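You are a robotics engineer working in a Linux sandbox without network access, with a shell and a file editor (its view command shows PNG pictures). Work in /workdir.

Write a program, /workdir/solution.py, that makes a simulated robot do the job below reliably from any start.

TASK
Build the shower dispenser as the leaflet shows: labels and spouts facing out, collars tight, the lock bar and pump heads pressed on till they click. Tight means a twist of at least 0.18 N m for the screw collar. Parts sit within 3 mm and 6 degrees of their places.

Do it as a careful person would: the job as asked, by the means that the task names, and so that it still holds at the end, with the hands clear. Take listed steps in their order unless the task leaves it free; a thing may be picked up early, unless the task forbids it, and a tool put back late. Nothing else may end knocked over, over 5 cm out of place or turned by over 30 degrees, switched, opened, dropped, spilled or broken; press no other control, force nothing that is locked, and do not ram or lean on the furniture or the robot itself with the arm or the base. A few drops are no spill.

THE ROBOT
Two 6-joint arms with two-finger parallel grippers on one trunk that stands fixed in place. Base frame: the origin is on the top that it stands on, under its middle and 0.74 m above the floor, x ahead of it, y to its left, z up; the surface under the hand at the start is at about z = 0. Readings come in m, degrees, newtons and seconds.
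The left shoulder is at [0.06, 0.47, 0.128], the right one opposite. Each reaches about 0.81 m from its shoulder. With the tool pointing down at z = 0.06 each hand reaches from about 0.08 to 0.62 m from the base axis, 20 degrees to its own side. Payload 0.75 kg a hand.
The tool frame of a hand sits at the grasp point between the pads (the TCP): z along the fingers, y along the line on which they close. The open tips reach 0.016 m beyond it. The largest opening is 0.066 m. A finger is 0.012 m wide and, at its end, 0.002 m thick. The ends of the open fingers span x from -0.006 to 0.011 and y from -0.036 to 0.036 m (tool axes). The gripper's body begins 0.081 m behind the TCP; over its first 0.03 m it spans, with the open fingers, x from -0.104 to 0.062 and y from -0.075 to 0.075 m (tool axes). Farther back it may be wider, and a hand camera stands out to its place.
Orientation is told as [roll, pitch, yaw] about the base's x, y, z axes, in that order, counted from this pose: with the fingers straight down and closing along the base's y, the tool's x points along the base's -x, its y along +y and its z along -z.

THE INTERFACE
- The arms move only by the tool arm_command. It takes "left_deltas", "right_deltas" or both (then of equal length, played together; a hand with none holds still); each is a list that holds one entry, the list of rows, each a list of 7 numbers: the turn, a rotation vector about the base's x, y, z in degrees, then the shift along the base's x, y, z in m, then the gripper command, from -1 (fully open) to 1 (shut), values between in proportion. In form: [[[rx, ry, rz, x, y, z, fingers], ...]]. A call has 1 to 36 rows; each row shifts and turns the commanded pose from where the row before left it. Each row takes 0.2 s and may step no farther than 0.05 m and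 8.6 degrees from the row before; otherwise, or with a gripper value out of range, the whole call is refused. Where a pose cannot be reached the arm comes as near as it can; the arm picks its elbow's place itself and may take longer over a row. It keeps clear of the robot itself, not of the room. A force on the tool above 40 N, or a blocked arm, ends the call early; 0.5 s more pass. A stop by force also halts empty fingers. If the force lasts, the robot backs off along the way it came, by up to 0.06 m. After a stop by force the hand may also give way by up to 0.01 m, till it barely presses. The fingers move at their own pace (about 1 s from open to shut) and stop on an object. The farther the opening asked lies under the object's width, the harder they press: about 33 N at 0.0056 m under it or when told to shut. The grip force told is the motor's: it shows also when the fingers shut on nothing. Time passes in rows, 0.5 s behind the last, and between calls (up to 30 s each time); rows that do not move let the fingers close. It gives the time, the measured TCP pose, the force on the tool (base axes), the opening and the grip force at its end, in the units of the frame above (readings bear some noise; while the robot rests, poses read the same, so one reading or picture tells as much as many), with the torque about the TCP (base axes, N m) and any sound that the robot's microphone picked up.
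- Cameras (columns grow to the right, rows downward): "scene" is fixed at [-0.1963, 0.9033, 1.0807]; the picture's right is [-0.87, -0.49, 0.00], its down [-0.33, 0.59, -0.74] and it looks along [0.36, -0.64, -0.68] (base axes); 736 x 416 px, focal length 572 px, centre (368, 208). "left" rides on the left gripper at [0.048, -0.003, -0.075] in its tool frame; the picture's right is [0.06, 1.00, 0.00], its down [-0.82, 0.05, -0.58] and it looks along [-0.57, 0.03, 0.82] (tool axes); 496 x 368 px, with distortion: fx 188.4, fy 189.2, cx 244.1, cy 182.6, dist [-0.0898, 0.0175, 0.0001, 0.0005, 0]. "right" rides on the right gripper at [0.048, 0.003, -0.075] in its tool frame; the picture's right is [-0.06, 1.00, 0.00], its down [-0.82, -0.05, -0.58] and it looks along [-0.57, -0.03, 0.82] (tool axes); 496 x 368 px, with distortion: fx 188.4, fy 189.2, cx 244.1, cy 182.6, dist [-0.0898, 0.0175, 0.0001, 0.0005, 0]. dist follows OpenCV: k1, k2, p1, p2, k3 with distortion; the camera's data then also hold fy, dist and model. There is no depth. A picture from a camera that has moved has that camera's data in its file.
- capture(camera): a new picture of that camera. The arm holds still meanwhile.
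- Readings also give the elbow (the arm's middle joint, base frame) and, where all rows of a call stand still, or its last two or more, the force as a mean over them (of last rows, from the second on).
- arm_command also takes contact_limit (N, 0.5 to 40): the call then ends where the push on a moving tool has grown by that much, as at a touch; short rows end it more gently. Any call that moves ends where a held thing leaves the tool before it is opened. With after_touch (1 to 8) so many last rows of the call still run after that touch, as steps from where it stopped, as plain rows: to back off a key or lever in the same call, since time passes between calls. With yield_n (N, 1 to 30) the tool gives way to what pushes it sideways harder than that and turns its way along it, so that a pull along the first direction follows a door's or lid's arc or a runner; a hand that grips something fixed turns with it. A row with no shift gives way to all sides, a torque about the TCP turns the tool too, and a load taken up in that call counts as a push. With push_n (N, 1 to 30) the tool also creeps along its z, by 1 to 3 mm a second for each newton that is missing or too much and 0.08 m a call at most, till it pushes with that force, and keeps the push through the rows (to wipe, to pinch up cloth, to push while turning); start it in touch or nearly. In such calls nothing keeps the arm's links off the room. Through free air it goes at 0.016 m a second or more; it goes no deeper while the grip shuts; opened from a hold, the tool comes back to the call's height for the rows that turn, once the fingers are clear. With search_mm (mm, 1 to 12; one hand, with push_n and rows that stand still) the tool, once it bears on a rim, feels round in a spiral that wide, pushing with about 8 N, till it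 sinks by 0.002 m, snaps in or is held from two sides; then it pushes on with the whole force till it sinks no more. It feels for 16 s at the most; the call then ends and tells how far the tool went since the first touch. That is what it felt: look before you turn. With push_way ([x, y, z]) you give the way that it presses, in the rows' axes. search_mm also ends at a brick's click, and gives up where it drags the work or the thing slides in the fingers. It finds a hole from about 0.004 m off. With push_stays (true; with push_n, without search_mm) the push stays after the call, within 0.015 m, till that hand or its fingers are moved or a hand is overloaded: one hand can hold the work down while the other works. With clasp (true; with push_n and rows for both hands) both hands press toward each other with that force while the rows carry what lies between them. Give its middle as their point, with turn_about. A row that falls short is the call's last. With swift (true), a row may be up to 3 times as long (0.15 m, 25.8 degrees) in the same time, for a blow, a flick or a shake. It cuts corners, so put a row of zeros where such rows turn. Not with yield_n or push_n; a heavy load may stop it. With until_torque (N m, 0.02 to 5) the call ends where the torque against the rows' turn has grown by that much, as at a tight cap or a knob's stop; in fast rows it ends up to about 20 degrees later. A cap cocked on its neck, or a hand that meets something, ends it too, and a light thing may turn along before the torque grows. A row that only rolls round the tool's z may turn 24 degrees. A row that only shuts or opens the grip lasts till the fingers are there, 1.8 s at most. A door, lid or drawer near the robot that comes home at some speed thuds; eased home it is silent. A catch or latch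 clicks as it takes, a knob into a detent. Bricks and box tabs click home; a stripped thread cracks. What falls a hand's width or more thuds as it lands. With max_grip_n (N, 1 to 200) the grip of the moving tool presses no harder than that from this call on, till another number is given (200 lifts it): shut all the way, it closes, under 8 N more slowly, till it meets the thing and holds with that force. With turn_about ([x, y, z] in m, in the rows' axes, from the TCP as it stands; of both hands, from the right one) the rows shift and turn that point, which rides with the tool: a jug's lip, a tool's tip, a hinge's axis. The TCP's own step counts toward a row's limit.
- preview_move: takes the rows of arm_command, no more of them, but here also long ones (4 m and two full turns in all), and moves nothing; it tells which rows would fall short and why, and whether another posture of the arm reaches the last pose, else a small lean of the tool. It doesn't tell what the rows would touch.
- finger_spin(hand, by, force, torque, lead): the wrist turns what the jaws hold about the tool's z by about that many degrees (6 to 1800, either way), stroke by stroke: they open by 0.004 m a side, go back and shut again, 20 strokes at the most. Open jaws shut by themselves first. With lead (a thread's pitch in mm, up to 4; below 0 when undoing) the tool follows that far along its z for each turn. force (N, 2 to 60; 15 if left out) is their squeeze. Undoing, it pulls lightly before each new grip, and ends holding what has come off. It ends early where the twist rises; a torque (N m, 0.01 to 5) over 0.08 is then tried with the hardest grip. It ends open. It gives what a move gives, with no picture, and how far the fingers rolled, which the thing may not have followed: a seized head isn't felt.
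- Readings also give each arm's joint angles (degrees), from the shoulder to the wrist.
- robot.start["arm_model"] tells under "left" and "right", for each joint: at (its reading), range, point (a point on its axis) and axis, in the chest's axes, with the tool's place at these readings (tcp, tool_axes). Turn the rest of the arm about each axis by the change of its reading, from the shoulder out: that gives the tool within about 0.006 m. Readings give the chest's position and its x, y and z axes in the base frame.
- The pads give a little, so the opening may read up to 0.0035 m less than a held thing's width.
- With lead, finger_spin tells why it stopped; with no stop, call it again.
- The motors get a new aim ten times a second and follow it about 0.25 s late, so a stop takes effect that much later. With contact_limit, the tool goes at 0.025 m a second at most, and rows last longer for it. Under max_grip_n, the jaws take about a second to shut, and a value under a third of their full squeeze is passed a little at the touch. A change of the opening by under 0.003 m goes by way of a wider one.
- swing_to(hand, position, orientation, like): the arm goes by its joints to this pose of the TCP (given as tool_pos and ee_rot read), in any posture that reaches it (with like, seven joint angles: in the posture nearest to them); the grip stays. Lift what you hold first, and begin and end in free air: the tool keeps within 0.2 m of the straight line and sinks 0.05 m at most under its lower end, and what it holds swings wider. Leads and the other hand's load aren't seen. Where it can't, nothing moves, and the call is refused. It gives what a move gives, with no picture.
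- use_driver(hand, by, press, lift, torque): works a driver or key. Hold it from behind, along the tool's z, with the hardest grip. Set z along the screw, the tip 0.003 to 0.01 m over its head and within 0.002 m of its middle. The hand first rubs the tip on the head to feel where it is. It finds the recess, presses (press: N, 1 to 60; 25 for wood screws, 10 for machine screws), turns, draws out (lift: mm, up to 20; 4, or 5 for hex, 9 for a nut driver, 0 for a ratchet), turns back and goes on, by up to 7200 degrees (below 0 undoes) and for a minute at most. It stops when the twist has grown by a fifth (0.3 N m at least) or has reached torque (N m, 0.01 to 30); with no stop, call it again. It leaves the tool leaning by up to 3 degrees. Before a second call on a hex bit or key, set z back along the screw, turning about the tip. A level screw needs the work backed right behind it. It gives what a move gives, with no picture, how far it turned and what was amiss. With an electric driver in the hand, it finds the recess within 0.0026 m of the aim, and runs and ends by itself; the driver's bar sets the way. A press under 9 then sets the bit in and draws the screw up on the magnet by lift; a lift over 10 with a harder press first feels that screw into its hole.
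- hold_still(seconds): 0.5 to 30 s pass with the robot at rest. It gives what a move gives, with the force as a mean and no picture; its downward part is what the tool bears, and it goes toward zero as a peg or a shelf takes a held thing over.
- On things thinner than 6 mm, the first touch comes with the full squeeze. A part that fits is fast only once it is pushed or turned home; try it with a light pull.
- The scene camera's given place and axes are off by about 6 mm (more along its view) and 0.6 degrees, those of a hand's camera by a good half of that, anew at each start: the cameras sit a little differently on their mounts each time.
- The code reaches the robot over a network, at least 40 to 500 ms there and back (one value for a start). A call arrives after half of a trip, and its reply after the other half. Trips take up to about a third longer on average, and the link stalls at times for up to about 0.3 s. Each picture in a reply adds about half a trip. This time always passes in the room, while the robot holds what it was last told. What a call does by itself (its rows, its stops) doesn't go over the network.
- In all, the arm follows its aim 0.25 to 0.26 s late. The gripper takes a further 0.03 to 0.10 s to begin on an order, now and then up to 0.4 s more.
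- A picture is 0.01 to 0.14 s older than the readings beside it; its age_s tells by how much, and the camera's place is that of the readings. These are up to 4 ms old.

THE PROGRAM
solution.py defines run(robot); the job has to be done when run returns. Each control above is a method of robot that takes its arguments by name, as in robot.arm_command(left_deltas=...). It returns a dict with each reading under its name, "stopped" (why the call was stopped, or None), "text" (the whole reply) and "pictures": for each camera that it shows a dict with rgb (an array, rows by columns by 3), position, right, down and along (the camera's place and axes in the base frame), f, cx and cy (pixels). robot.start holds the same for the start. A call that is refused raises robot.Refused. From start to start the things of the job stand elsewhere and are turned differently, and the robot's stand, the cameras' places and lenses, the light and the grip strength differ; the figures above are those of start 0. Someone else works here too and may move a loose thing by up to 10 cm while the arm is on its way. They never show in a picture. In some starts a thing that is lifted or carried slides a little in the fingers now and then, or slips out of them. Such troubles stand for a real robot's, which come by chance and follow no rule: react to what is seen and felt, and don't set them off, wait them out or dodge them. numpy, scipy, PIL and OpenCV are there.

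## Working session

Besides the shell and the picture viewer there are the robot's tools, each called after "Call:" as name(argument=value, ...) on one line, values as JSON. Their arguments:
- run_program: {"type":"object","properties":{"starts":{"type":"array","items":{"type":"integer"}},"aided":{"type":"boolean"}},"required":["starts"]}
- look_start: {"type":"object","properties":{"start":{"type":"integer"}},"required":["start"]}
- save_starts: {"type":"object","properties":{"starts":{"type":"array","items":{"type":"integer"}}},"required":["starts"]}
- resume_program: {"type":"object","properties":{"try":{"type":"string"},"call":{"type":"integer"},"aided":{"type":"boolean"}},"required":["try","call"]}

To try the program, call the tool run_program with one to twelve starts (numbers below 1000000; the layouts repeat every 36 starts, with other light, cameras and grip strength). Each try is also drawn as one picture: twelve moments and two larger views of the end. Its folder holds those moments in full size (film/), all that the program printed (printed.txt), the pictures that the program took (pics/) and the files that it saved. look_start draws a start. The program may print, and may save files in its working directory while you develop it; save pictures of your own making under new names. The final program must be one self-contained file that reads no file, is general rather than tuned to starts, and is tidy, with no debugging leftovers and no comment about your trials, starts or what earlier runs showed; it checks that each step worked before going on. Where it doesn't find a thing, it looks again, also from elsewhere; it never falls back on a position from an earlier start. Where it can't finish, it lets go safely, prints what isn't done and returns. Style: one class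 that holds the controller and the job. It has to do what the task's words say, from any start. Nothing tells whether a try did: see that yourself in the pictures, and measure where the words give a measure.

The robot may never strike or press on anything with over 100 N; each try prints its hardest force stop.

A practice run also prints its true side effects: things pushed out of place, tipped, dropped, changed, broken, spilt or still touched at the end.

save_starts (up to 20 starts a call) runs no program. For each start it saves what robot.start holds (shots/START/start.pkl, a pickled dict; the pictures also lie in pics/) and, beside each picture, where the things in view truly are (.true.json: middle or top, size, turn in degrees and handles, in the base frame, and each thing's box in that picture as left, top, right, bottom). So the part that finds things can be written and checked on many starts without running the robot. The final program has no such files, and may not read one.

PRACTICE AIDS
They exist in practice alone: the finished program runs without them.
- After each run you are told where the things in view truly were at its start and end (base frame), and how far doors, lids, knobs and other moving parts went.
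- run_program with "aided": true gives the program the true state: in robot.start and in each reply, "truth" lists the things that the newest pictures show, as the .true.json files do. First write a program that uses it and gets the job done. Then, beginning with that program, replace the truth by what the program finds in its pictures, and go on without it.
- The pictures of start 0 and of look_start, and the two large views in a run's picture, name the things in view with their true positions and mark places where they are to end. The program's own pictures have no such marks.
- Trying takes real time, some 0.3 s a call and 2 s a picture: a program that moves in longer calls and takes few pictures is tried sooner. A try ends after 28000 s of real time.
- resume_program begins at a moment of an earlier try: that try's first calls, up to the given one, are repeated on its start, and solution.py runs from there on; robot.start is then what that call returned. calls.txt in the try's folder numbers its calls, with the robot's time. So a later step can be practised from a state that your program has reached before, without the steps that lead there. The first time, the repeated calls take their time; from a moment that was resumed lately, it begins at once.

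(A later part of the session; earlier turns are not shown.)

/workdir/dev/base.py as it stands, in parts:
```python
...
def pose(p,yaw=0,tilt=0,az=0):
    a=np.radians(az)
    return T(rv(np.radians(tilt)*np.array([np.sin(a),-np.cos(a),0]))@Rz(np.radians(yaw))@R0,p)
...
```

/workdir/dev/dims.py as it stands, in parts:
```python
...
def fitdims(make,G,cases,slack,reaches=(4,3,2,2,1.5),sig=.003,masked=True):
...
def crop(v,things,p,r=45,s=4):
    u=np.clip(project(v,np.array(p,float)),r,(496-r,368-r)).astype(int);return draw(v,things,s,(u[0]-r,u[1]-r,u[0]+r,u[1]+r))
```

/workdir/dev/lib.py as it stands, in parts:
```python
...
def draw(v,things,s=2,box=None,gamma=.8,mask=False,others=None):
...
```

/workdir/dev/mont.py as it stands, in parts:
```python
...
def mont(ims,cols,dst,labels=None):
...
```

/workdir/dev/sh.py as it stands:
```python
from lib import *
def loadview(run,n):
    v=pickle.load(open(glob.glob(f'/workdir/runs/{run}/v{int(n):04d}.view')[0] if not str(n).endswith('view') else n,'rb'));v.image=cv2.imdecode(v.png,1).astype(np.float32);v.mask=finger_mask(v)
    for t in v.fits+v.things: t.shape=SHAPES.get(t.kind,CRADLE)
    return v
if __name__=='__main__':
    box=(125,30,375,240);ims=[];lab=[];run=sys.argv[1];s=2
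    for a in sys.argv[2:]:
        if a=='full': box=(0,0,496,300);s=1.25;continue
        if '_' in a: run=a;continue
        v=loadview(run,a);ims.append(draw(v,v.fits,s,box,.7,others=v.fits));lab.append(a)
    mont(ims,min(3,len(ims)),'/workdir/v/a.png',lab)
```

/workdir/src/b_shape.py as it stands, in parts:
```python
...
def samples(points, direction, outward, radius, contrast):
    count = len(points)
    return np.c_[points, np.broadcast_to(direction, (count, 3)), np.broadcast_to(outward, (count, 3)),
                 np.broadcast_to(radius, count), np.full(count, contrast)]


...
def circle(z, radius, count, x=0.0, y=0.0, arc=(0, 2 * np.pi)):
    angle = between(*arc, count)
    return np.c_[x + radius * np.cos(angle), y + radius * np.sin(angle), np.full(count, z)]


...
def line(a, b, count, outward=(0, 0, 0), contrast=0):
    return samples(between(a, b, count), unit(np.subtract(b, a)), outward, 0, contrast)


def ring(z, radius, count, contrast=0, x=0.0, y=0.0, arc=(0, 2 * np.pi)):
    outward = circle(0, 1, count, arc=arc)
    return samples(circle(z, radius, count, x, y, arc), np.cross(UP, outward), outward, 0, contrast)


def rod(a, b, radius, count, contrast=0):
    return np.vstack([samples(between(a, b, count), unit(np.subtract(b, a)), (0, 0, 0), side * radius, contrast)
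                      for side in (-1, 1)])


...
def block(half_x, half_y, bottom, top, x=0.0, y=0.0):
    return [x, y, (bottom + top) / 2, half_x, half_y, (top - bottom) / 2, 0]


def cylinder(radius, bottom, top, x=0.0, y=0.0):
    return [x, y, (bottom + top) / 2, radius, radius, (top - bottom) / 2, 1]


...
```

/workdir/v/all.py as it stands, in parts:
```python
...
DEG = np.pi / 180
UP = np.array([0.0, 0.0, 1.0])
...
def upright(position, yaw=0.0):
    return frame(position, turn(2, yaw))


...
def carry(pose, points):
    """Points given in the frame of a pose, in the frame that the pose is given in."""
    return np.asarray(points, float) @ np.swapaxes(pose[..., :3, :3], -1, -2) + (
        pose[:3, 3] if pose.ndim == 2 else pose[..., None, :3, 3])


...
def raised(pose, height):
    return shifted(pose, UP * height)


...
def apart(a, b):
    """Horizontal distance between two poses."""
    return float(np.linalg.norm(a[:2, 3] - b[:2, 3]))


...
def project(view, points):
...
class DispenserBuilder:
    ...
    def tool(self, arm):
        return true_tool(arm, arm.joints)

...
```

Call:
run_program(starts=[3,11,13], aided=true)

```text
start 3: the program ran to its end; ended at 918 s after 512 calls; force stops 0; side effects: none; picture: runs/022_start3/film.png
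truly, at the start (base frame, m): orange dispenser bottle middle [0.322, 0.157, 0.071], turned 119.0 degrees; dip tube pump middle [0.345, -0.18, 0.094], turned -90.0 degrees; white dispenser bottle middle [0.343, 0.443, 0.071], turned 60.0 degrees; dip tube pump middle [0.345, -0.24, 0.094], turned -90.0 degrees; green dispenser bottle middle [0.282, 0.306, 0.071], turned -179.0 degrees; dip tube pump middle [0.345, -0.3, 0.094], turned -90.0 degrees; screw collar middle [0.371, 0.049, 0.009], turned -33.0 degrees; pump head middle [0.206, -0.383, 0.011], turned -86.0 degrees; screw collar middle [0.086, 0.01, 0.009], turned -86.0 degrees; pump head middle [0.448, -0.205, 0.011], turned -127.0 degrees; screw collar middle [0.356, -0.054, 0.009], turned 127.0 degrees; pump head middle [0.123, -0.101, 0.011], turned 22.0 degrees; lock bar middle [0.057, 0.231, 0.003], turned 170.0 degrees; leaflet middle [0.601, 0.013, 0.133], turned -88.0 degrees
truly, at the end (base frame, m): orange dispenser bottle middle [0.25, 0.118, 0.079], turned -93.0 degrees; dip tube pump middle [0.25, 0.118, 0.106], turned -77.0 degrees; white dispenser bottle middle [0.25, 0.05, 0.079], turned -93.0 degrees; dip tube pump middle [0.25, 0.051, 0.106], turned -62.0 degrees; green dispenser bottle middle [0.25, -0.018, 0.079], turned -93.0 degrees; dip tube pump middle [0.25, -0.018, 0.106], turned -8.0 degrees; screw collar middle [0.25, 0.118, 0.146], turned -51.0 degrees; pump head middle [0.206, -0.383, 0.011], turned -86.0 degrees; screw collar middle [0.25, 0.05, 0.146], turned 160.0 degrees; pump head middle [0.448, -0.205, 0.011], turned -127.0 degrees; screw collar middle [0.25, -0.018, 0.146], turned 137.0 degrees; pump head middle [0.123, -0.101, 0.011], turned 22.0 degrees; lock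 bar middle [-0.014, 0.254, 0.003], turned 170.0 degrees
Setback: the bar is not where it was
Setback: no grasp brings the bar to its place
Setback: no grasp brings the bar to its place
Setback: no grasp brings the bar to its place
Setback: no grasp brings the bar to its place
Setback: no grasp brings the bar to its place
Not done: the lock bar, the orange bottle's pump head, the white bottle's pump head, the green bottle's pump head

start 11: the program ran to its end; ended at 1189 s after 610 calls; force stops 0; side effects: pump head is still touched; picture: runs/022_start11/film.png
truly, at the start (base frame, m): orange dispenser bottle middle [0.069, 0.106, 0.071], turned 97.0 degrees; dip tube pump middle [0.395, -0.23, 0.094], turned -90.0 degrees; white dispenser bottle middle [0.4, 0.319, 0.071], turned -15.0 degrees; dip tube pump middle [0.395, -0.29, 0.094], turned -90.0 degrees; green dispenser bottle middle [0.438, 0.215, 0.071], turned 84.0 degrees; dip tube pump middle [0.395, -0.35, 0.094], turned -90.0 degrees; screw collar middle [0.087, -0.085, 0.009], turned 141.0 degrees; pump head middle [0.155, 0.077, 0.011], turned -165.0 degrees; screw collar middle [0.269, -0.301, 0.009], turned -132.0 degrees; pump head middle [0.221, -0.178, 0.011], turned -169.0 degrees; screw collar middle [0.339, -0.269, 0.009], turned -122.0 degrees; pump head middle [0.539, -0.358, 0.011], turned -66.0 degrees; lock bar middle [0.293, 0.3, 0.01], turned 97.0 degrees; leaflet middle [0.599, -0.088, 0.133], turned -72.0 degrees
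truly, at the end (base frame, m): orange dispenser bottle middle [0.299, 0.067, 0.079], turned -90.0 degrees; dip tube pump middle [0.298, 0.067, 0.106], turned -75.0 degrees; white dispenser bottle middle [0.3, 0.0, 0.079], turned -92.0 degrees; dip tube pump middle [0.3, 0.0, 0.106], turned -61.0 degrees; green dispenser bottle middle [0.3, -0.068, 0.079], turned -93.0 degrees; dip tube pump middle [0.3, -0.068, 0.106], turned -48.0 degrees; screw collar middle [0.299, 0.067, 0.146], turned 162.0 degrees; pump head middle [0.286, 0.067, 0.186], turned -87.0 degrees; screw collar middle [0.3, -0.068, 0.146], turned -133.0 degrees; pump head middle [0.307, -0.495, 0.269], turned 151.0 degrees; screw collar middle [0.3, 0.0, 0.146], turned -77.0 degrees; pump head middle [0.539, -0.358, 0.011], turned -66.0 degrees; lock bar middle [0.3, 0.0, 0.137], turned 90.0 degrees
Setback: the head is not where it was put
Setback: the head does not go into its place
Setback: there is no place to set the head down
Setback: there is no place to set the head down
Setback: there is no place to set the head down
Setback: there is no place to set the head down
Setback: there is no place to set the head down
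Setback: there is no place to set the head down
Setback: there is no place to set the head down
Not done: the orange bottle's pump head, the white bottle's pump head, the green bottle's pump head

start 13: the program ran to its end; ended at 1106 s after 629 calls; force stops 0; side effects: none; picture: runs/022_start13/film.png
truly, at the start (base frame, m): orange dispenser bottle middle [0.049, 0.189, 0.071], turned 53.0 degrees; dip tube pump middle [0.395, -0.33, 0.094], turned -90.0 degrees; white dispenser bottle middle [0.421, 0.306, 0.071], turned 125.0 degrees; dip tube pump middle [0.395, -0.39, 0.094], turned -90.0 degrees; green dispenser bottle middle [0.409, 0.066, 0.071], turned -72.0 degrees; dip tube pump middle [0.395, -0.45, 0.094], turned -90.0 degrees; screw collar middle [0.323, -0.388, 0.009], turned -36.0 degrees; pump head middle [0.422, -0.007, 0.011], turned 109.0 degrees; screw collar middle [0.383, -0.088, 0.009], turned 138.0 degrees; pump head middle [0.211, -0.292, 0.011], turned 95.0 degrees; screw collar middle [0.412, -0.227, 0.009], turned -155.0 degrees; pump head middle [0.2, -0.217, 0.011], turned -74.0 degrees; lock bar middle [0.155, 0.006, 0.003], turned -77.0 degrees
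truly, at the end (base frame, m): orange dispenser bottle middle [0.3, -0.032, 0.079], turned -92.0 degrees; dip tube pump middle [0.299, -0.031, 0.106], turned -105.0 degrees; white dispenser bottle middle [0.3, -0.1, 0.079], turned -93.0 degrees; dip tube pump middle [0.3, -0.1, 0.106], turned -51.0 degrees; green dispenser bottle middle [0.301, -0.167, 0.079], turned -90.0 degrees; dip tube pump middle [0.301, -0.167, 0.106], turned -46.0 degrees; screw collar middle [0.301, -0.167, 0.146], turned -164.0 degrees; pump head middle [0.287, -0.031, 0.187], turned -91.0 degrees; screw collar middle [0.3, -0.032, 0.146], turned -130.0 degrees; pump head middle [0.289, -0.167, 0.186], turned -92.0 degrees; screw collar middle [0.3, -0.1, 0.146], turned -140.0 degrees; pump head middle [0.288, -0.099, 0.186], turned -91.0 degrees; lock bar middle [0.3, -0.1, 0.137], turned -90.0 degrees
The dispenser is built.
```

```bash
cd /workdir; awk '/MOVE collar/{c++} c>=3' runs/022_start13/log.txt | cut -c1-170
```

```text
437 MOVE collar right 0.6 (7 9) (7 1)  t 764
443 sight/reach_for collar m1.00/32 [ 0.  0. -0.] [-0.7 -0.2 -0.3] T [0.323, -0.388, 0.009] y-36 t0 z0.0
447 lower (0.9 12.8) (0.8 0.1) [1.1 0.3 2.8]
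448 shut 32.5 32.8
453 held collar m0.88/23 [-0.  -0.1 -0. ] [ 0.9  0.1 -0.4] T [0.342, -0.157, 0.211] y-152 t0 z0.202
453 sight/approach pump m0.88/58 [ 0.  -0.4  0.1] [-0.1 -0.2 -0.5] T [0.302, -0.167, 0.107] y-45 t0 z0.024
455 held collar m0.91/22 [ 0.  -0.1  0. ] [-0.   0.1 -0.1] T [0.301, -0.166, 0.206] y-152 t0 z0.197
463 lower (0.7 27.2) (0.3 -0.4) [1.3 1.1 2.3]
464 held collar m0.86/22 [ 0.  -0.1  0. ] [ 0.   0.  -0.1] T [0.302, -0.167, 0.178] y-152 t0 z0.168
469 lower (0.3 19.9) (0.5 0.0) [ 2.5  3.2 11.8]
473 sight/confirm collar m0.97/32 [ 0.2 -0.4  0.7] [-1.2 -1.4 -0.4] T [0.301, -0.168, 0.152] y-152 t0 z0.143
475 sight/reach_for collar m0.86/34 [ 0.1 -0.2  0.6] [-0.8 -0.2 -0.2] T [0.301, -0.168, 0.152] y-152 t0 z0.143
479 lower (2.2 15.4) (0.5 0.1) [1.1 0.7 3.2]
480 shut 33.0 12.4
481 roll 250 249 [ 1.2  1.3 -2.6] [-0.6  0.5  7.7] tq 0.03 lead 0.9
484 roll -249 -249 [1.  0.5 1.3] [-0.1 -0.2 -0.6] tq -0.02 lead -0.4
487 shut 33.2 12.9
488 roll 249 249 [ 0.1  1.3 -1.4] [0.9 1.  2.9] tq 0.04 lead 0.9
491 roll -249 -249 [0.7 0.9 0.9] [0.8 1.4 0.7] tq 0.04 lead 0.1
494 shut 32.2 12.3
495   # arm_command {'stopped': 'stopped in row 34 (right hand): the torque grew by the amount asked'}
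495 roll 249 231 [-1.3  1.9 -1.7] [-1.4 -1.7  1.2] tq -0.01 lead 0.0
496 shut 32.1 31.7
497   # arm_command {'stopped': 'stopped in row 11 (right hand): the torque grew by the amount asked'}
497 roll 36 8 [-0.3  0.2  0. ] [-0.1 -0.6 -0.1] tq 0.00 lead 0.0
501 sight/confirm collar m0.84/33 [ 0.4 -0.4 -0.5] [0.2 0.6 0.6] T [0.3, -0.168, 0.146] y-168 t0 z0.137
501 MOVE bar right 0.0 (0 0) (0 0)  t 891
505 sight/reach_for bar m0.86/84 [0.3 0.2 0.1] [-0.5  0.5 -0.6] T [0.155, 0.006, 0.003] y-77 t0 z0.0
508 lower (1.4 11.6) (0.9 -0.2) [1.1 1.8 9.1]
509 shut 53.6 33.2
514 held bar m0.83/78 [-0.  0. -0.] [0.1 0.1 0.8] T [0.301, -0.066, 0.206] y-90 t1 z0.202
514 sight/approach cradle m0.77/26 [-0.  0. -0.] [0.9 1.1 0.2] 
516 held bar m0.81/78 [-0.1  0.1 -0. ] [-0.   0.1  0.1] T [0.302, -0.099, 0.202] y-90 t1 z0.198
527   # arm_command {'heard': 'snap'}
527 lower (0.5 28.5) (1.1 0.7) [-0.4 -0.1 11.8]
531 sight/confirm bar m0.94/64 [ 0.1 -0.  -0.2] [ 0.1  0.2 -0.3] T [0.3, -0.1, 0.137] y-90 t0 z0.134
531 MOVE head right 1.0 (0 7) (0 7)  t 936
535 sight/reach_for head m0.79/39 [-0. -0.  0.] [-0.4 -0.2  0.2] T [0.422, -0.007, 0.011] y109 t0 z0.0
538 lower (0.6 11.6) (0.4 0.5) [ 0.6 -0.2  2.6]
539 shut 22.8 33.3
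543 held head m0.96/19 [-6.7 -9.2  0.7] [ 2.4 -2.   3.6] T [0.262, -0.012, 0.232] y-91 t1 z0.221
543 sight/approach pump m0.66/28 [ 0.1 -0.2  0. ] [-0.5  0.4  0. ] T [0.299, -0.032, 0.106] y-105 t0 z0.024
545 held head m0.90/18 [ 0.7  1.2 -0.6] [-1.   0.2 -0. ] T [0.288, -0.029, 0.229] y-92 t11 z0.213
558   # arm_command {'heard': 'snap'}
560 lower (2.5 18.0) (0.7 2.8) [ 3.7  2.1 24.7]
564 sight/confirm head m0.47/43 [-0.1  0.  -1.8] [-0.  -0.6 -0.1] T [0.287, -0.031, 0.187] y-91 t3 z0.175
564 look_at confirm
567 sight/confirm head m0.67/47 [ 0.1 -0.   0.1] [0.6 0.7 0.1] T [0.287, -0.031, 0.187] y-91 t3 z0.175
567 MOVE head right 0.6 (7 7) (7 7)  t 996
571 sight/reach_for head m0.85/34 [ 0.  -0.  -0.4] [-0.3  0.1 -0. ] T [0.2, -0.217, 0.011] y-74 t0 z0.0
575 lower (1.4 14.0) (1.4 -0.6) [0.3 1.1 1.6]
579 shut 24.5 32.9
583 held head m0.93/18 [-0.  -0.   0.5] [-1.   0.4  0.3] T [0.254, -0.076, 0.228] y-89 t1 z0.217
583 sight/approach pump m0.71/28 [0. 0. 0.] [0.1 0.1 0. ] T [0.3, -0.1, 0.106] y-52 t0 z0.024
585 held head m0.89/19 [0.1 0.2 0.2] [-0.   0.   0.2] T [0.288, -0.099, 0.226] y-90 t0 z0.215
592   # arm_command {'heard': 'snap'}
593 lower (0.5 20.9) (0.8 0.7) [ 2.6  4.  14.1]
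597 sight/confirm head m0.85/34 [-0.  -0.  -1.2] [ 0.6 -0.4 -0.1] T [0.288, -0.099, 0.186] y-91 t1 z0.175
597 MOVE head right 0.1 (0 7) (0 7)  t 1040
600 sight/reach_for head m0.77/39 [-0.  -0.  -0.5] [ 0.3 -0.   0.2] T [0.211, -0.292, 0.011] y95 t0 z0.0
604 lower (1.8 13.7) (0.8 -0.1) [0.4 0.8 2.8]
605 shut 24.4 32.7
610 held head m0.90/21 [1.9 2.6 1.2] [-0.2 -0.   1.1] T [0.264, -0.147, 0.232] y-91 t0 z0.221
610 sight/approach pump m0.57/28 [-0.1 -0.1  0. ] [-1.8 -0.2  0. ] T [0.301, -0.168, 0.106] y-49 t0 z0.024
612 held head m0.89/21 [-3.3 -4.2  0.2] [ 2.  -1.5  1.8] T [0.289, -0.166, 0.226] y-91 t3 z0.214
621 lower (0.6 18.7) (1.4 16.0) [ 1.1  1.5 20. ]
622   # arm_command {'stopped': 'stopped in row 3 (right hand): it sank and bears again, or is held from two sides', 'the right tool went since the first touch': [0.0016,
622 press 8 {'search_mm': 3} [ 1.5 -0.1 -9. ] [0.  0.7 2.3]
623   # arm_command {'heard': 'snap'}
623 press 10 {} [ 0.8  0.8 -4. ] [ 0.3  0.6 12.4]
627 sight/confirm head m0.65/39 [-0.  -0.1 -1.6] [-1.  -0.8 -0.1] T [0.289, -0.167, 0.186] y-92 t2 z0.175
628 saved end t 1106 cpu 111
629 END orange dispenser bottle [0.3, -0.032, 0.079] -92.0 0 [0.008, 0.149]
629 END dip tube pump [0.299, -0.031, 0.106] -105.0 0 [0.024, 0.189]
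629 END white dispenser bottle [0.3, -0.1, 0.079] -93.0 0 [0.008, 0.149]
629 END dip tube pump [0.3, -0.1, 0.106] -51.0 0 [0.024, 0.189]
629 END green dispenser bottle [0.301, -0.167, 0.079] -90.0 0 [0.008, 0.149]
629 END dip tube pump [0.301, -0.167, 0.106] -46.0 0 [0.024, 0.189]
629 END screw collar [0.301, -0.167, 0.146] -164.0 0 [0.137, 0.155]
629 END pump head [0.287, -0.031, 0.187] -91.0 3 [0.175, 0.198]
629 END screw collar [0.3, -0.032, 0.146] -130.0 0 [0.137, 0.155]
629 END pump head [0.289, -0.167, 0.186] -92.0 2 [0.175, 0.197]
629 END screw collar [0.3, -0.1, 0.146] -140.0 0 [0.137, 0.155]
629 END pump head [0.288, -0.099, 0.186] -91.0 1 [0.175, 0.197]
629 END lock bar [0.3, -0.1, 0.137] -90.0 0 [0.134, 0.14]
```

View /workdir/runs/022_start13/film.png

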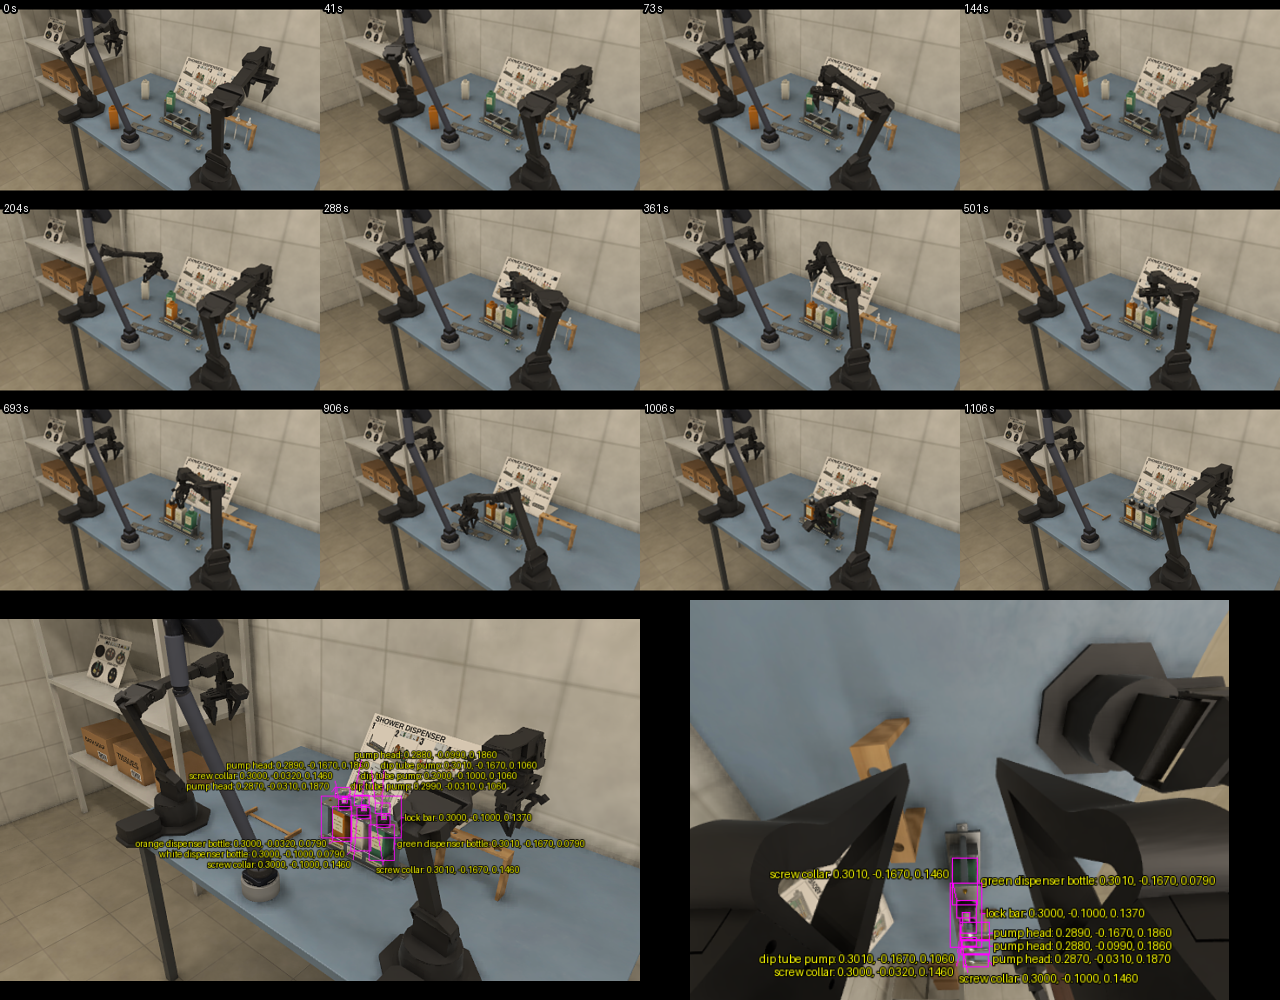

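```bash
cd /workdir; awk '/MOVE bar/{c++} c>=1' runs/022_start11/log.txt | grep -v END | cut -c1-150 | head -48; echo; awk '/MOVE bar/{c++} c>=1' runs/022_start3/log.txt | grep -v END| cut -c1-150 | head -12
```

```text
476 MOVE bar left 0.2 (1 1) (1 1)  t 924
480 sight/reach_for bar m0.95/84 [-0.3  0.6  0. ] [-0.5  0.3 -0.3] T [0.293, 0.3, 0.01] y97 t3 z0.0
483 lower (2.8 12.4) (1.2 -0.6) [ 0.4 -0.7  2.8]
485 shut 53.8 22.0
489 held bar m0.87/79 [0.1 0.2 0.2] [-0.1 -0.1  0.8] T [0.301, -0.019, 0.205] y90 t1 z0.2
489 sight/approach cradle m0.88/32 [0. 0. 0.] [ 0.9 -0.   0.4] 
491 held bar m0.84/79 [0.1 0.1 0. ] [-0.   0.   0.1] T [0.306, 0.0, 0.2] y90 t1 z0.195
502   # arm_command {'heard': 'snap'}
504 lower (0.3 29.5) (0.9 1.0) [-5. 10.  8.]
508 sight/confirm bar m0.88/65 [-0.2 -0.1 -0. ] [ 0.1 -0.2 -0.2] T [0.3, 0.0, 0.137] y90 t0 z0.134
508 MOVE head left 0.0 (0 1) (0 1)  t 976
512 sight/reach_for head m0.78/41 [-0.   0.  -0.5] [0.2 0.2 0.2] T [0.155, 0.077, 0.011] y-165 t0 z0.0
515 lower (0.4 11.7) (0.7 -0.3) [ 0.  -1.4  2.6]
516 shut 24.3 22.5
520 held head m0.78/29 [1.3 3.4 0.1] [-1.8  1.2  3.3] T [0.321, 0.058, 0.229] y-89 t1 z0.218
520 sight/approach pump m0.46/28 [ 0.2 -0.1  0. ] [-1.2 -1.7  0. ] T [0.3, 0.069, 0.106] y-78 t0 z0.024
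522 held head m0.71/31 [-1.4 -3.  -1.3] [ 1.3 -0.4 -0.4] T [0.29, 0.068, 0.222] y-89 t3 z0.21
529   # arm_command {'heard': 'snap'}
531 lower (0.4 17.4) (0.8 3.0) [-2.4  1.5 16. ]
535 sight/confirm head m0.48/40 [ 0.1 -0.1 -6.1] [-1.1 -2.2  0.1] T [0.288, 0.068, 0.186] y-88 t0 z0.175
535 look_at confirm
537 sight/confirm head m0.49/48 [ 0.  -0.1  0.7] [-1.2 -1.8  0.3] T [0.288, 0.068, 0.186] y-88 t0 z0.175
537 SETBACK the head is not where it was put 1023.0
540 MOVE head right 2.3 (8 13) (8 13)  t 1027
544 sight/reach_for head m0.83/36 [-0.  -0.   1.4] [0.1 0.  0.1] T [0.221, -0.178, 0.011] y-169 t0 z0.0
547 lower (2.7 12.0) (0.2 -0.7) [0.2 0.7 2.2]
548 shut 24.2 22.1
552 held head m0.82/14 [ 0.1 -0.1 -0.1] [-1.  -0.7  1.5] T [0.26, 0.047, 0.23] y-82 t1 z0.219
552 sight/approach pump m0.35/27 [ 0.   0.1 -0. ] [ 1. -1. -0.] T [0.3, 0.068, 0.106] y-77 t0 z0.024
554 held head m0.81/19 [  8.7 -11.8   0.6] [ 3.8  2.4 -0.8] T [0.293, 0.07, 0.223] y-82 t1 z0.212
562 lower (1.7 21.1) (0.9 20.8) [ 2.5  3.  18.5]
563   # arm_command {'the right tool went since the first touch': [-0.0005, -0.0009, 0.0]}
563 press 8 {'search_mm': 3} [-0.7 -1.1  0.2] [ 0.3 -0.7 15.6]
564 press 10 {} [-0.9 -0.9 -1.7] [ 0.8 -0.1 15.6]
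565 press 15 {} [ 0.   0.  -0.1] [ 0.9 -0.5 15.5]
566 press 19 {} [ 0.9 -0.  -0.5] [ 2.7  3.9 23.3]
570 held head m0.71/14 [-1.6  2.   0.2] [-2.1 -1.2  0.2] T [0.282, 0.055, 0.226] y-82 t1 z0.215
570 sight/approach pump m0.66/28 [ 0.   0.1 -0. ] [-0.1  1.4  0. ] T [0.298, 0.067, 0.106] y-75 t0 z0.024
571 held head m0.79/17 [ 0.1 -0.2  0.2] [-0.1  0.  -0.1] T [0.282, 0.055, 0.226] y-82 t1 z0.214
578 lower (2.3 19.0) (0.9 18.8) [-0.8 -2.5  8.7]
579   # arm_command {'the right tool went since the first touch': [-0.0007, -0.0005, -0.0003]}
579 press 8 {'search_mm': 3} [-1.  -0.5 -0.3] [ 0.9 -3.4  8.5]
580 press 10 {} [ 0.3  0.5 -0.2] [ 2.  -0.3 15.7]
581 press 15 {} [ 0.1 -0.4 -0.2] [ 2.9  3.5 17.2]
582 press 19 {} [ 0.3  0.4 -0.3] [ 3.1  2.9 21.9]
586 held head m0.83/13 [-3.6  4.5  1.9] [-0.5 -0.9  6. ] T [0.286, 0.063, 0.213] y-83 t5 z0.2
586 sight/approach pump m0.50/14 [ 0.1  0.  -0. ] [ 1.2 -0.2  0. ] T [0.298, 0.068, 0.106] y-75 t0 z0.024
588 held head m0.94/16 [ 3.1 -5.3  2. ] [2.  0.8 1.2] T [0.29, 0.071, 0.221] y-85 t2 z0.21

484 MOVE bar left 0.0 (0 1) (0 1)  t 867
489 sight/reach_for bar m0.17/84 [ 0.4  2.5 -0.4] [ 0.9  1.2 -1.2] T [-0.005, 0.251, 0.003] y170 t0 z0.0
489 SETBACK the bar is not where it was 878.4
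492 look_at seek
495 add bar [-13.2 256.8  -1.7] 80 1 m0.95/96 T [-0.014, 0.254, 0.003] y170 t0 z0.0
495 SETBACK no grasp brings the bar to its place 885.6
498 SETBACK no grasp brings the bar to its place 892.5
501 SETBACK no grasp brings the bar to its place 897.7
504 SETBACK no grasp brings the bar to its place 903.2
507 SETBACK no grasp brings the bar to its place 908.5
511 saved end t 918 cpu 120
```

```bash
cd /workdir; cat > dev/z.py <<'E'
"python3 dev/z.py r s RUN n n ... : zoomed crops round the first fit"
from sh import *
r,s=int(sys.argv[1]),float(sys.argv[2]);ims=[];lab=[];k=0;bare=False
for a in sys.argv[3:]:
    if '_' in a: run=a;continue
    if a in 'ABC': k='ABC'.index(a);continue
    if a=='bare': bare=not bare;continue
    v=loadview(run,a);t=v.fits[min(k,len(v.fits)-1)];z={'pump':.025,'head':.01,'collar':.01,'bar':0}.get(t.kind,.12)
    u=np.clip(project(v,carry(t.pose,np.array([0,0,z]))),r,(496-r,368-r)).astype(int)
    ims.append(draw(v,[] if bare else v.fits,s,(u[0]-r,u[1]-r,u[0]+r,u[1]+r),.7,others=v.fits+[x for x in v.things if not x.held and all(apart(x.pose,f.pose)>.01 or x.kind!=f.kind for f in v.fits)]));lab.append(a)
mont(ims,min(4,len(ims)),'/workdir/v/a.png',lab)
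E
python3 dev/z.py 48 4 022_start11 512 520 522 535 022_start13 535 543 583 610 564 597 B 543 610
```

```text
(no output)
```

View /workdir/v/a.png

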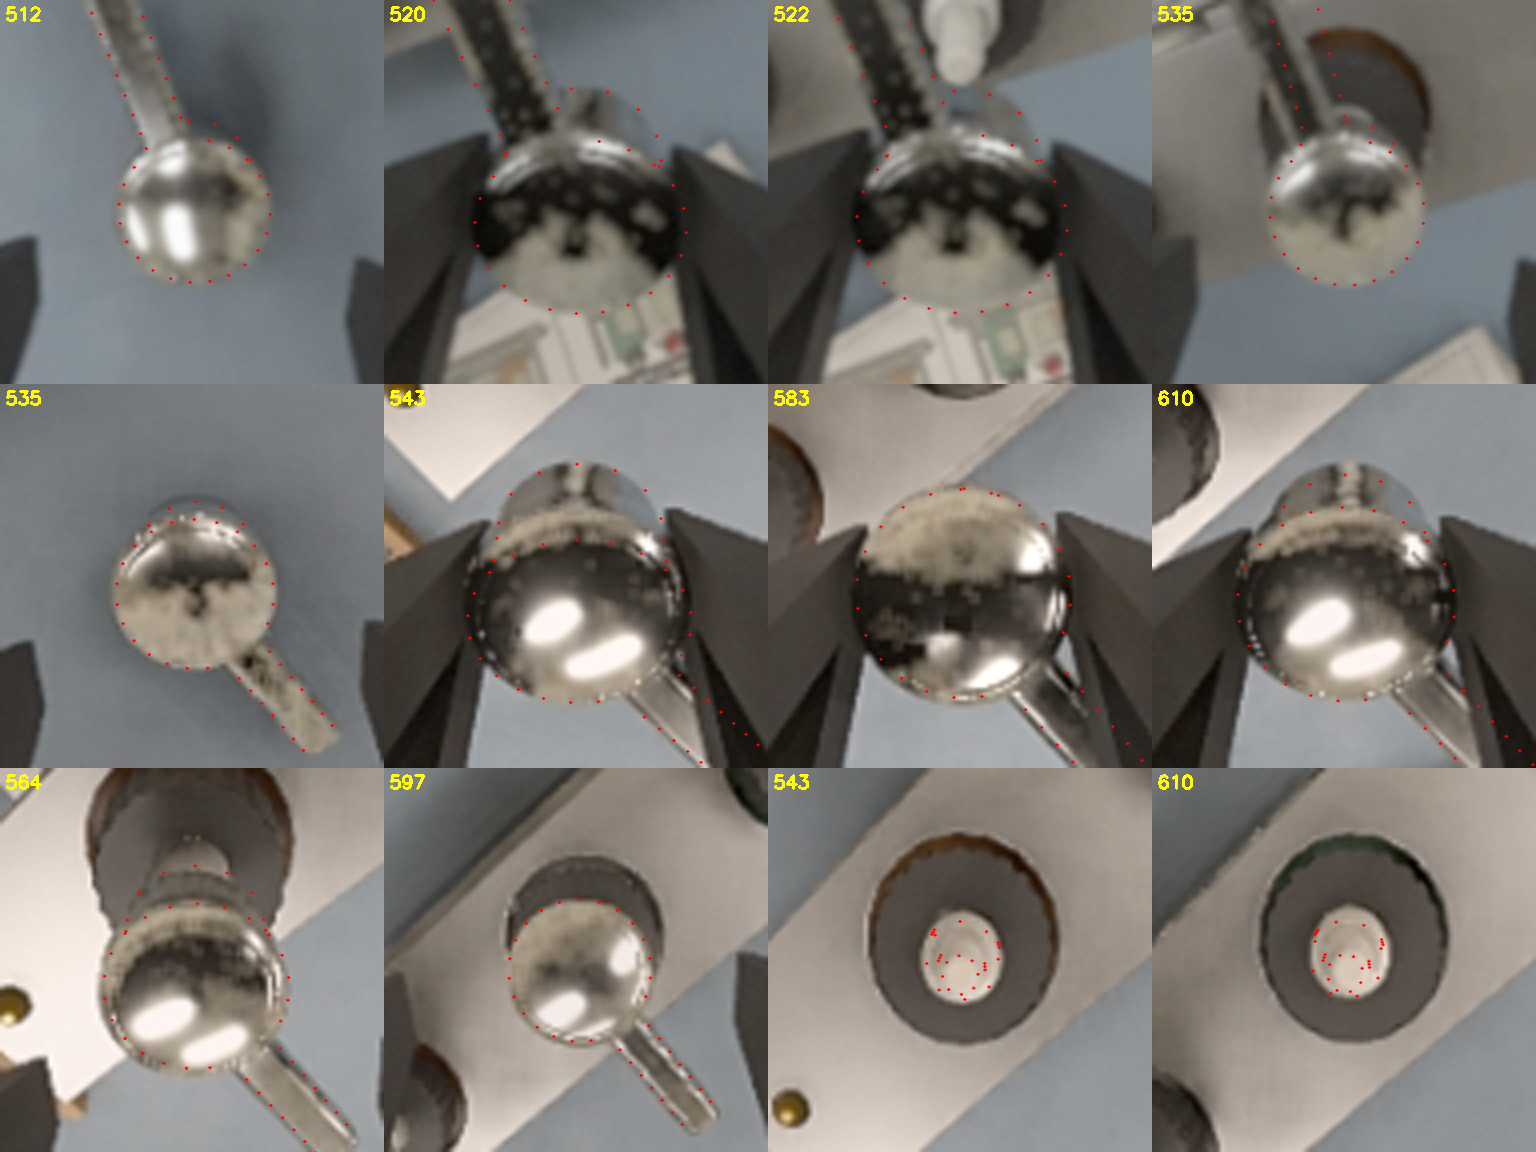

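```bash
cd /workdir; cat > dev/hh.py <<'E'
from dims import *
def torus(z,R,r,n,arc=(0,2*np.pi)):
    o=circle(0,1,n,arc=arc);return samples(circle(z,R-r,n,arc=arc),np.cross(UP,o),(0,0,0),r,0)
C=[]
for run,ns in (('022_start11',(512,544)),('022_start13',(535,571,600))):
    for n in ns:
        v=loadview(run,n);C.append((v.fits[0].pose,[v],[]))
for run,ns in (('022_start11',(520,552)),('022_start13',(543,583,610))):
    for n in ns:
        v=loadview(run,n);C.append((v.tool@v.hold,[v],[]))
for run,ns in (('022_start13',(564,567,597,627)),('022_start11',(535,537))):
    for n in ns:
        v=loadview(run,n);t=min([t for t in v.things if t.kind=='head'],key=lambda t:apart(t.pose,v.fits[0].pose));C.append((raised(t.pose,-.001),[v],[]))
def make(g):
    e=dict(cap=torus(g.cz,g.cr,g.ch,36,(-2.75,2.75)),body=rod((0,0,.002),(0,0,.014),g.br,4),foot=ring(g.fz,g.br,24),
      spout=rod((-.014,0,g.sz),(-.036,0,g.sz2),g.sr,10),end=line((-g.se,-.002,g.ez),(-g.se,.002,g.ez),3,(-1,0,0)))
    s=[cylinder(g.br,0,.018),cylinder(g.cr-.0006,.017,.019),cylinder(.009,.018,.021),block(.0135,.0022,.0158,.0202,x=-.0235)]
    return e,s
G=dict(cz=18,cr=12.6,ch=2,br=10.6,fz=0.5,sz=18,sz2=18,sr=3.4,se=37.4,ez=19)
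S,poses=fitdims(make,G,C,[.7*DEG,.7*DEG,3*DEG,.001,.001,.0005],reaches=(3.5,3,2.5,2,2,1.5,1.5),sig=.002)
ims=[crop(c[1][0],[Record(shape=S,pose=p)],carry(p,np.array([-.008,0,.012])),55,3) for c,p in zip(C,poses)]
mont(ims,4,'/workdir/v/a.png',['']*16)
E
python3 dev/hh.py
```

```text
cz=19.59(0.45) cr=12.60(0.07) ch=1.57(0.49) br=10.92(0.12) fz=0.19(0.64) sz=18.21(0.64) sz2=17.34(1.09) sr=3.18(0.06) se=37.07(0.24) ez=18.86(1.02)
body:31/0.52 cap:488/0.82 end:24/0.79 foot:144/0.68 spout:267/0.80
```

View /workdir/v/a.png

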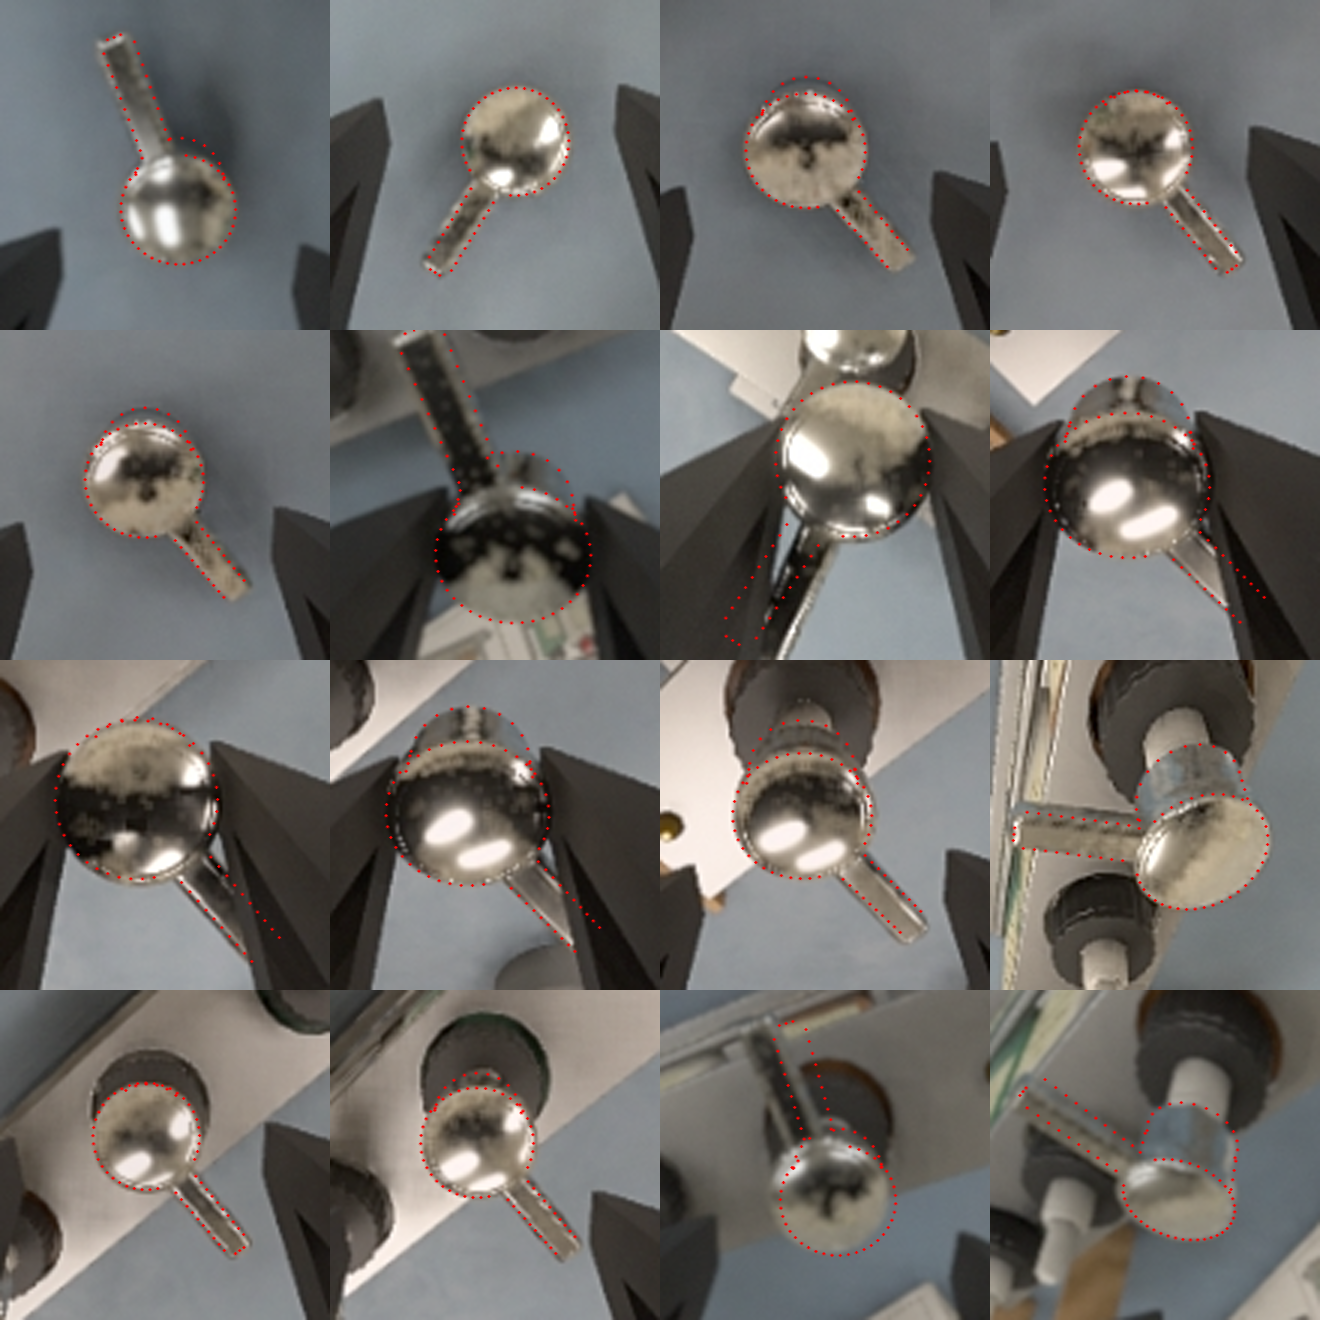

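```bash
cd /workdir; cat > dev/hc.py <<'E'
from dims import *
C=[]
for run,ns in (('022_start11',(520,552,570)),('022_start13',(543,583,610,501))):
    for n in ns:
        v=loadview(run,n);f=v.fits[-1];t=min([t for t in v.things if t.kind=='pump'],key=lambda t:apart(t.pose,f.pose))
        C.append((upright(np.r_[f.pose[:2,3],.148]),[v],[x for x in v.fits[:-1]]+[x for x in v.things if x.kind=='bar']))
def make(g):
    e=dict(out=ring(g.oz,g.orr,32),hole=ring(.0073,g.hr,16,1),boss=rod((0,0,.009),(0,0,.02),g.br,3,1),bt=ring(g.bt,g.br2,16,1),stem=rod((0,0,.025),(0,0,.038),g.sr,3),top=ring(.04,g.sr2,10))
    s=[cylinder(.017,-.011,g.oz),cylinder(.0066,0,g.bt),cylinder(.0037,0,.0395)]
    return e,s
G=dict(oz=6.8,orr=17.2,hr=7,br=6.8,bt=21.2,br2=6.5,sr=3.8,sr2=2.7)
S,poses=fitdims(make,G,C,[.5*DEG,.5*DEG,3*DEG,.002,.002,.0007],reaches=(4,3,2.5,2,2,1.5,1.5),sig=.002)
ims=[crop(c[1][0],[Record(shape=S,pose=p)],carry(p,np.array([0,0,.02])),36,5) for c,p in zip(C,poses)]
for c,p in zip(C,poses): print(p[:3,3]*1e3,[t['centre'] for t in c[1][0].truth if 'dip' in t['name'] and abs(t['centre'][1]-p[1,3])<.01])
mont(ims,4,'/workdir/v/a.png',['']*16)
E
python3 dev/hc.py
```

```text
oz=6.08(0.79) orr=17.39(0.13) hr=7.19(0.14) br=7.03(0.14) bt=20.33(0.74) br2=7.03(0.10) sr=3.66(0.14) sr2=2.75(0.11)
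boss:42/0.76 bt:107/0.68 hole:72/0.68 out:213/0.63 stem:42/0.74 top:70/0.61
[304.89  67.23 148.33] [[0.3, 0.069, 0.106]]
[307.73  68.17 148.01] [[0.3, 0.068, 0.106]]
[306.42  70.51 147.96] [[0.298, 0.067, 0.106]]
[300.17 -30.06 147.8 ] [[0.299, -0.032, 0.106]]
[301.16 -98.15 147.93] [[0.3, -0.1, 0.106]]
[ 301.88 -166.32  147.92] [[0.301, -0.168, 0.106]]
[ 302.25 -167.21  148.23] [[0.301, -0.168, 0.106]]
```

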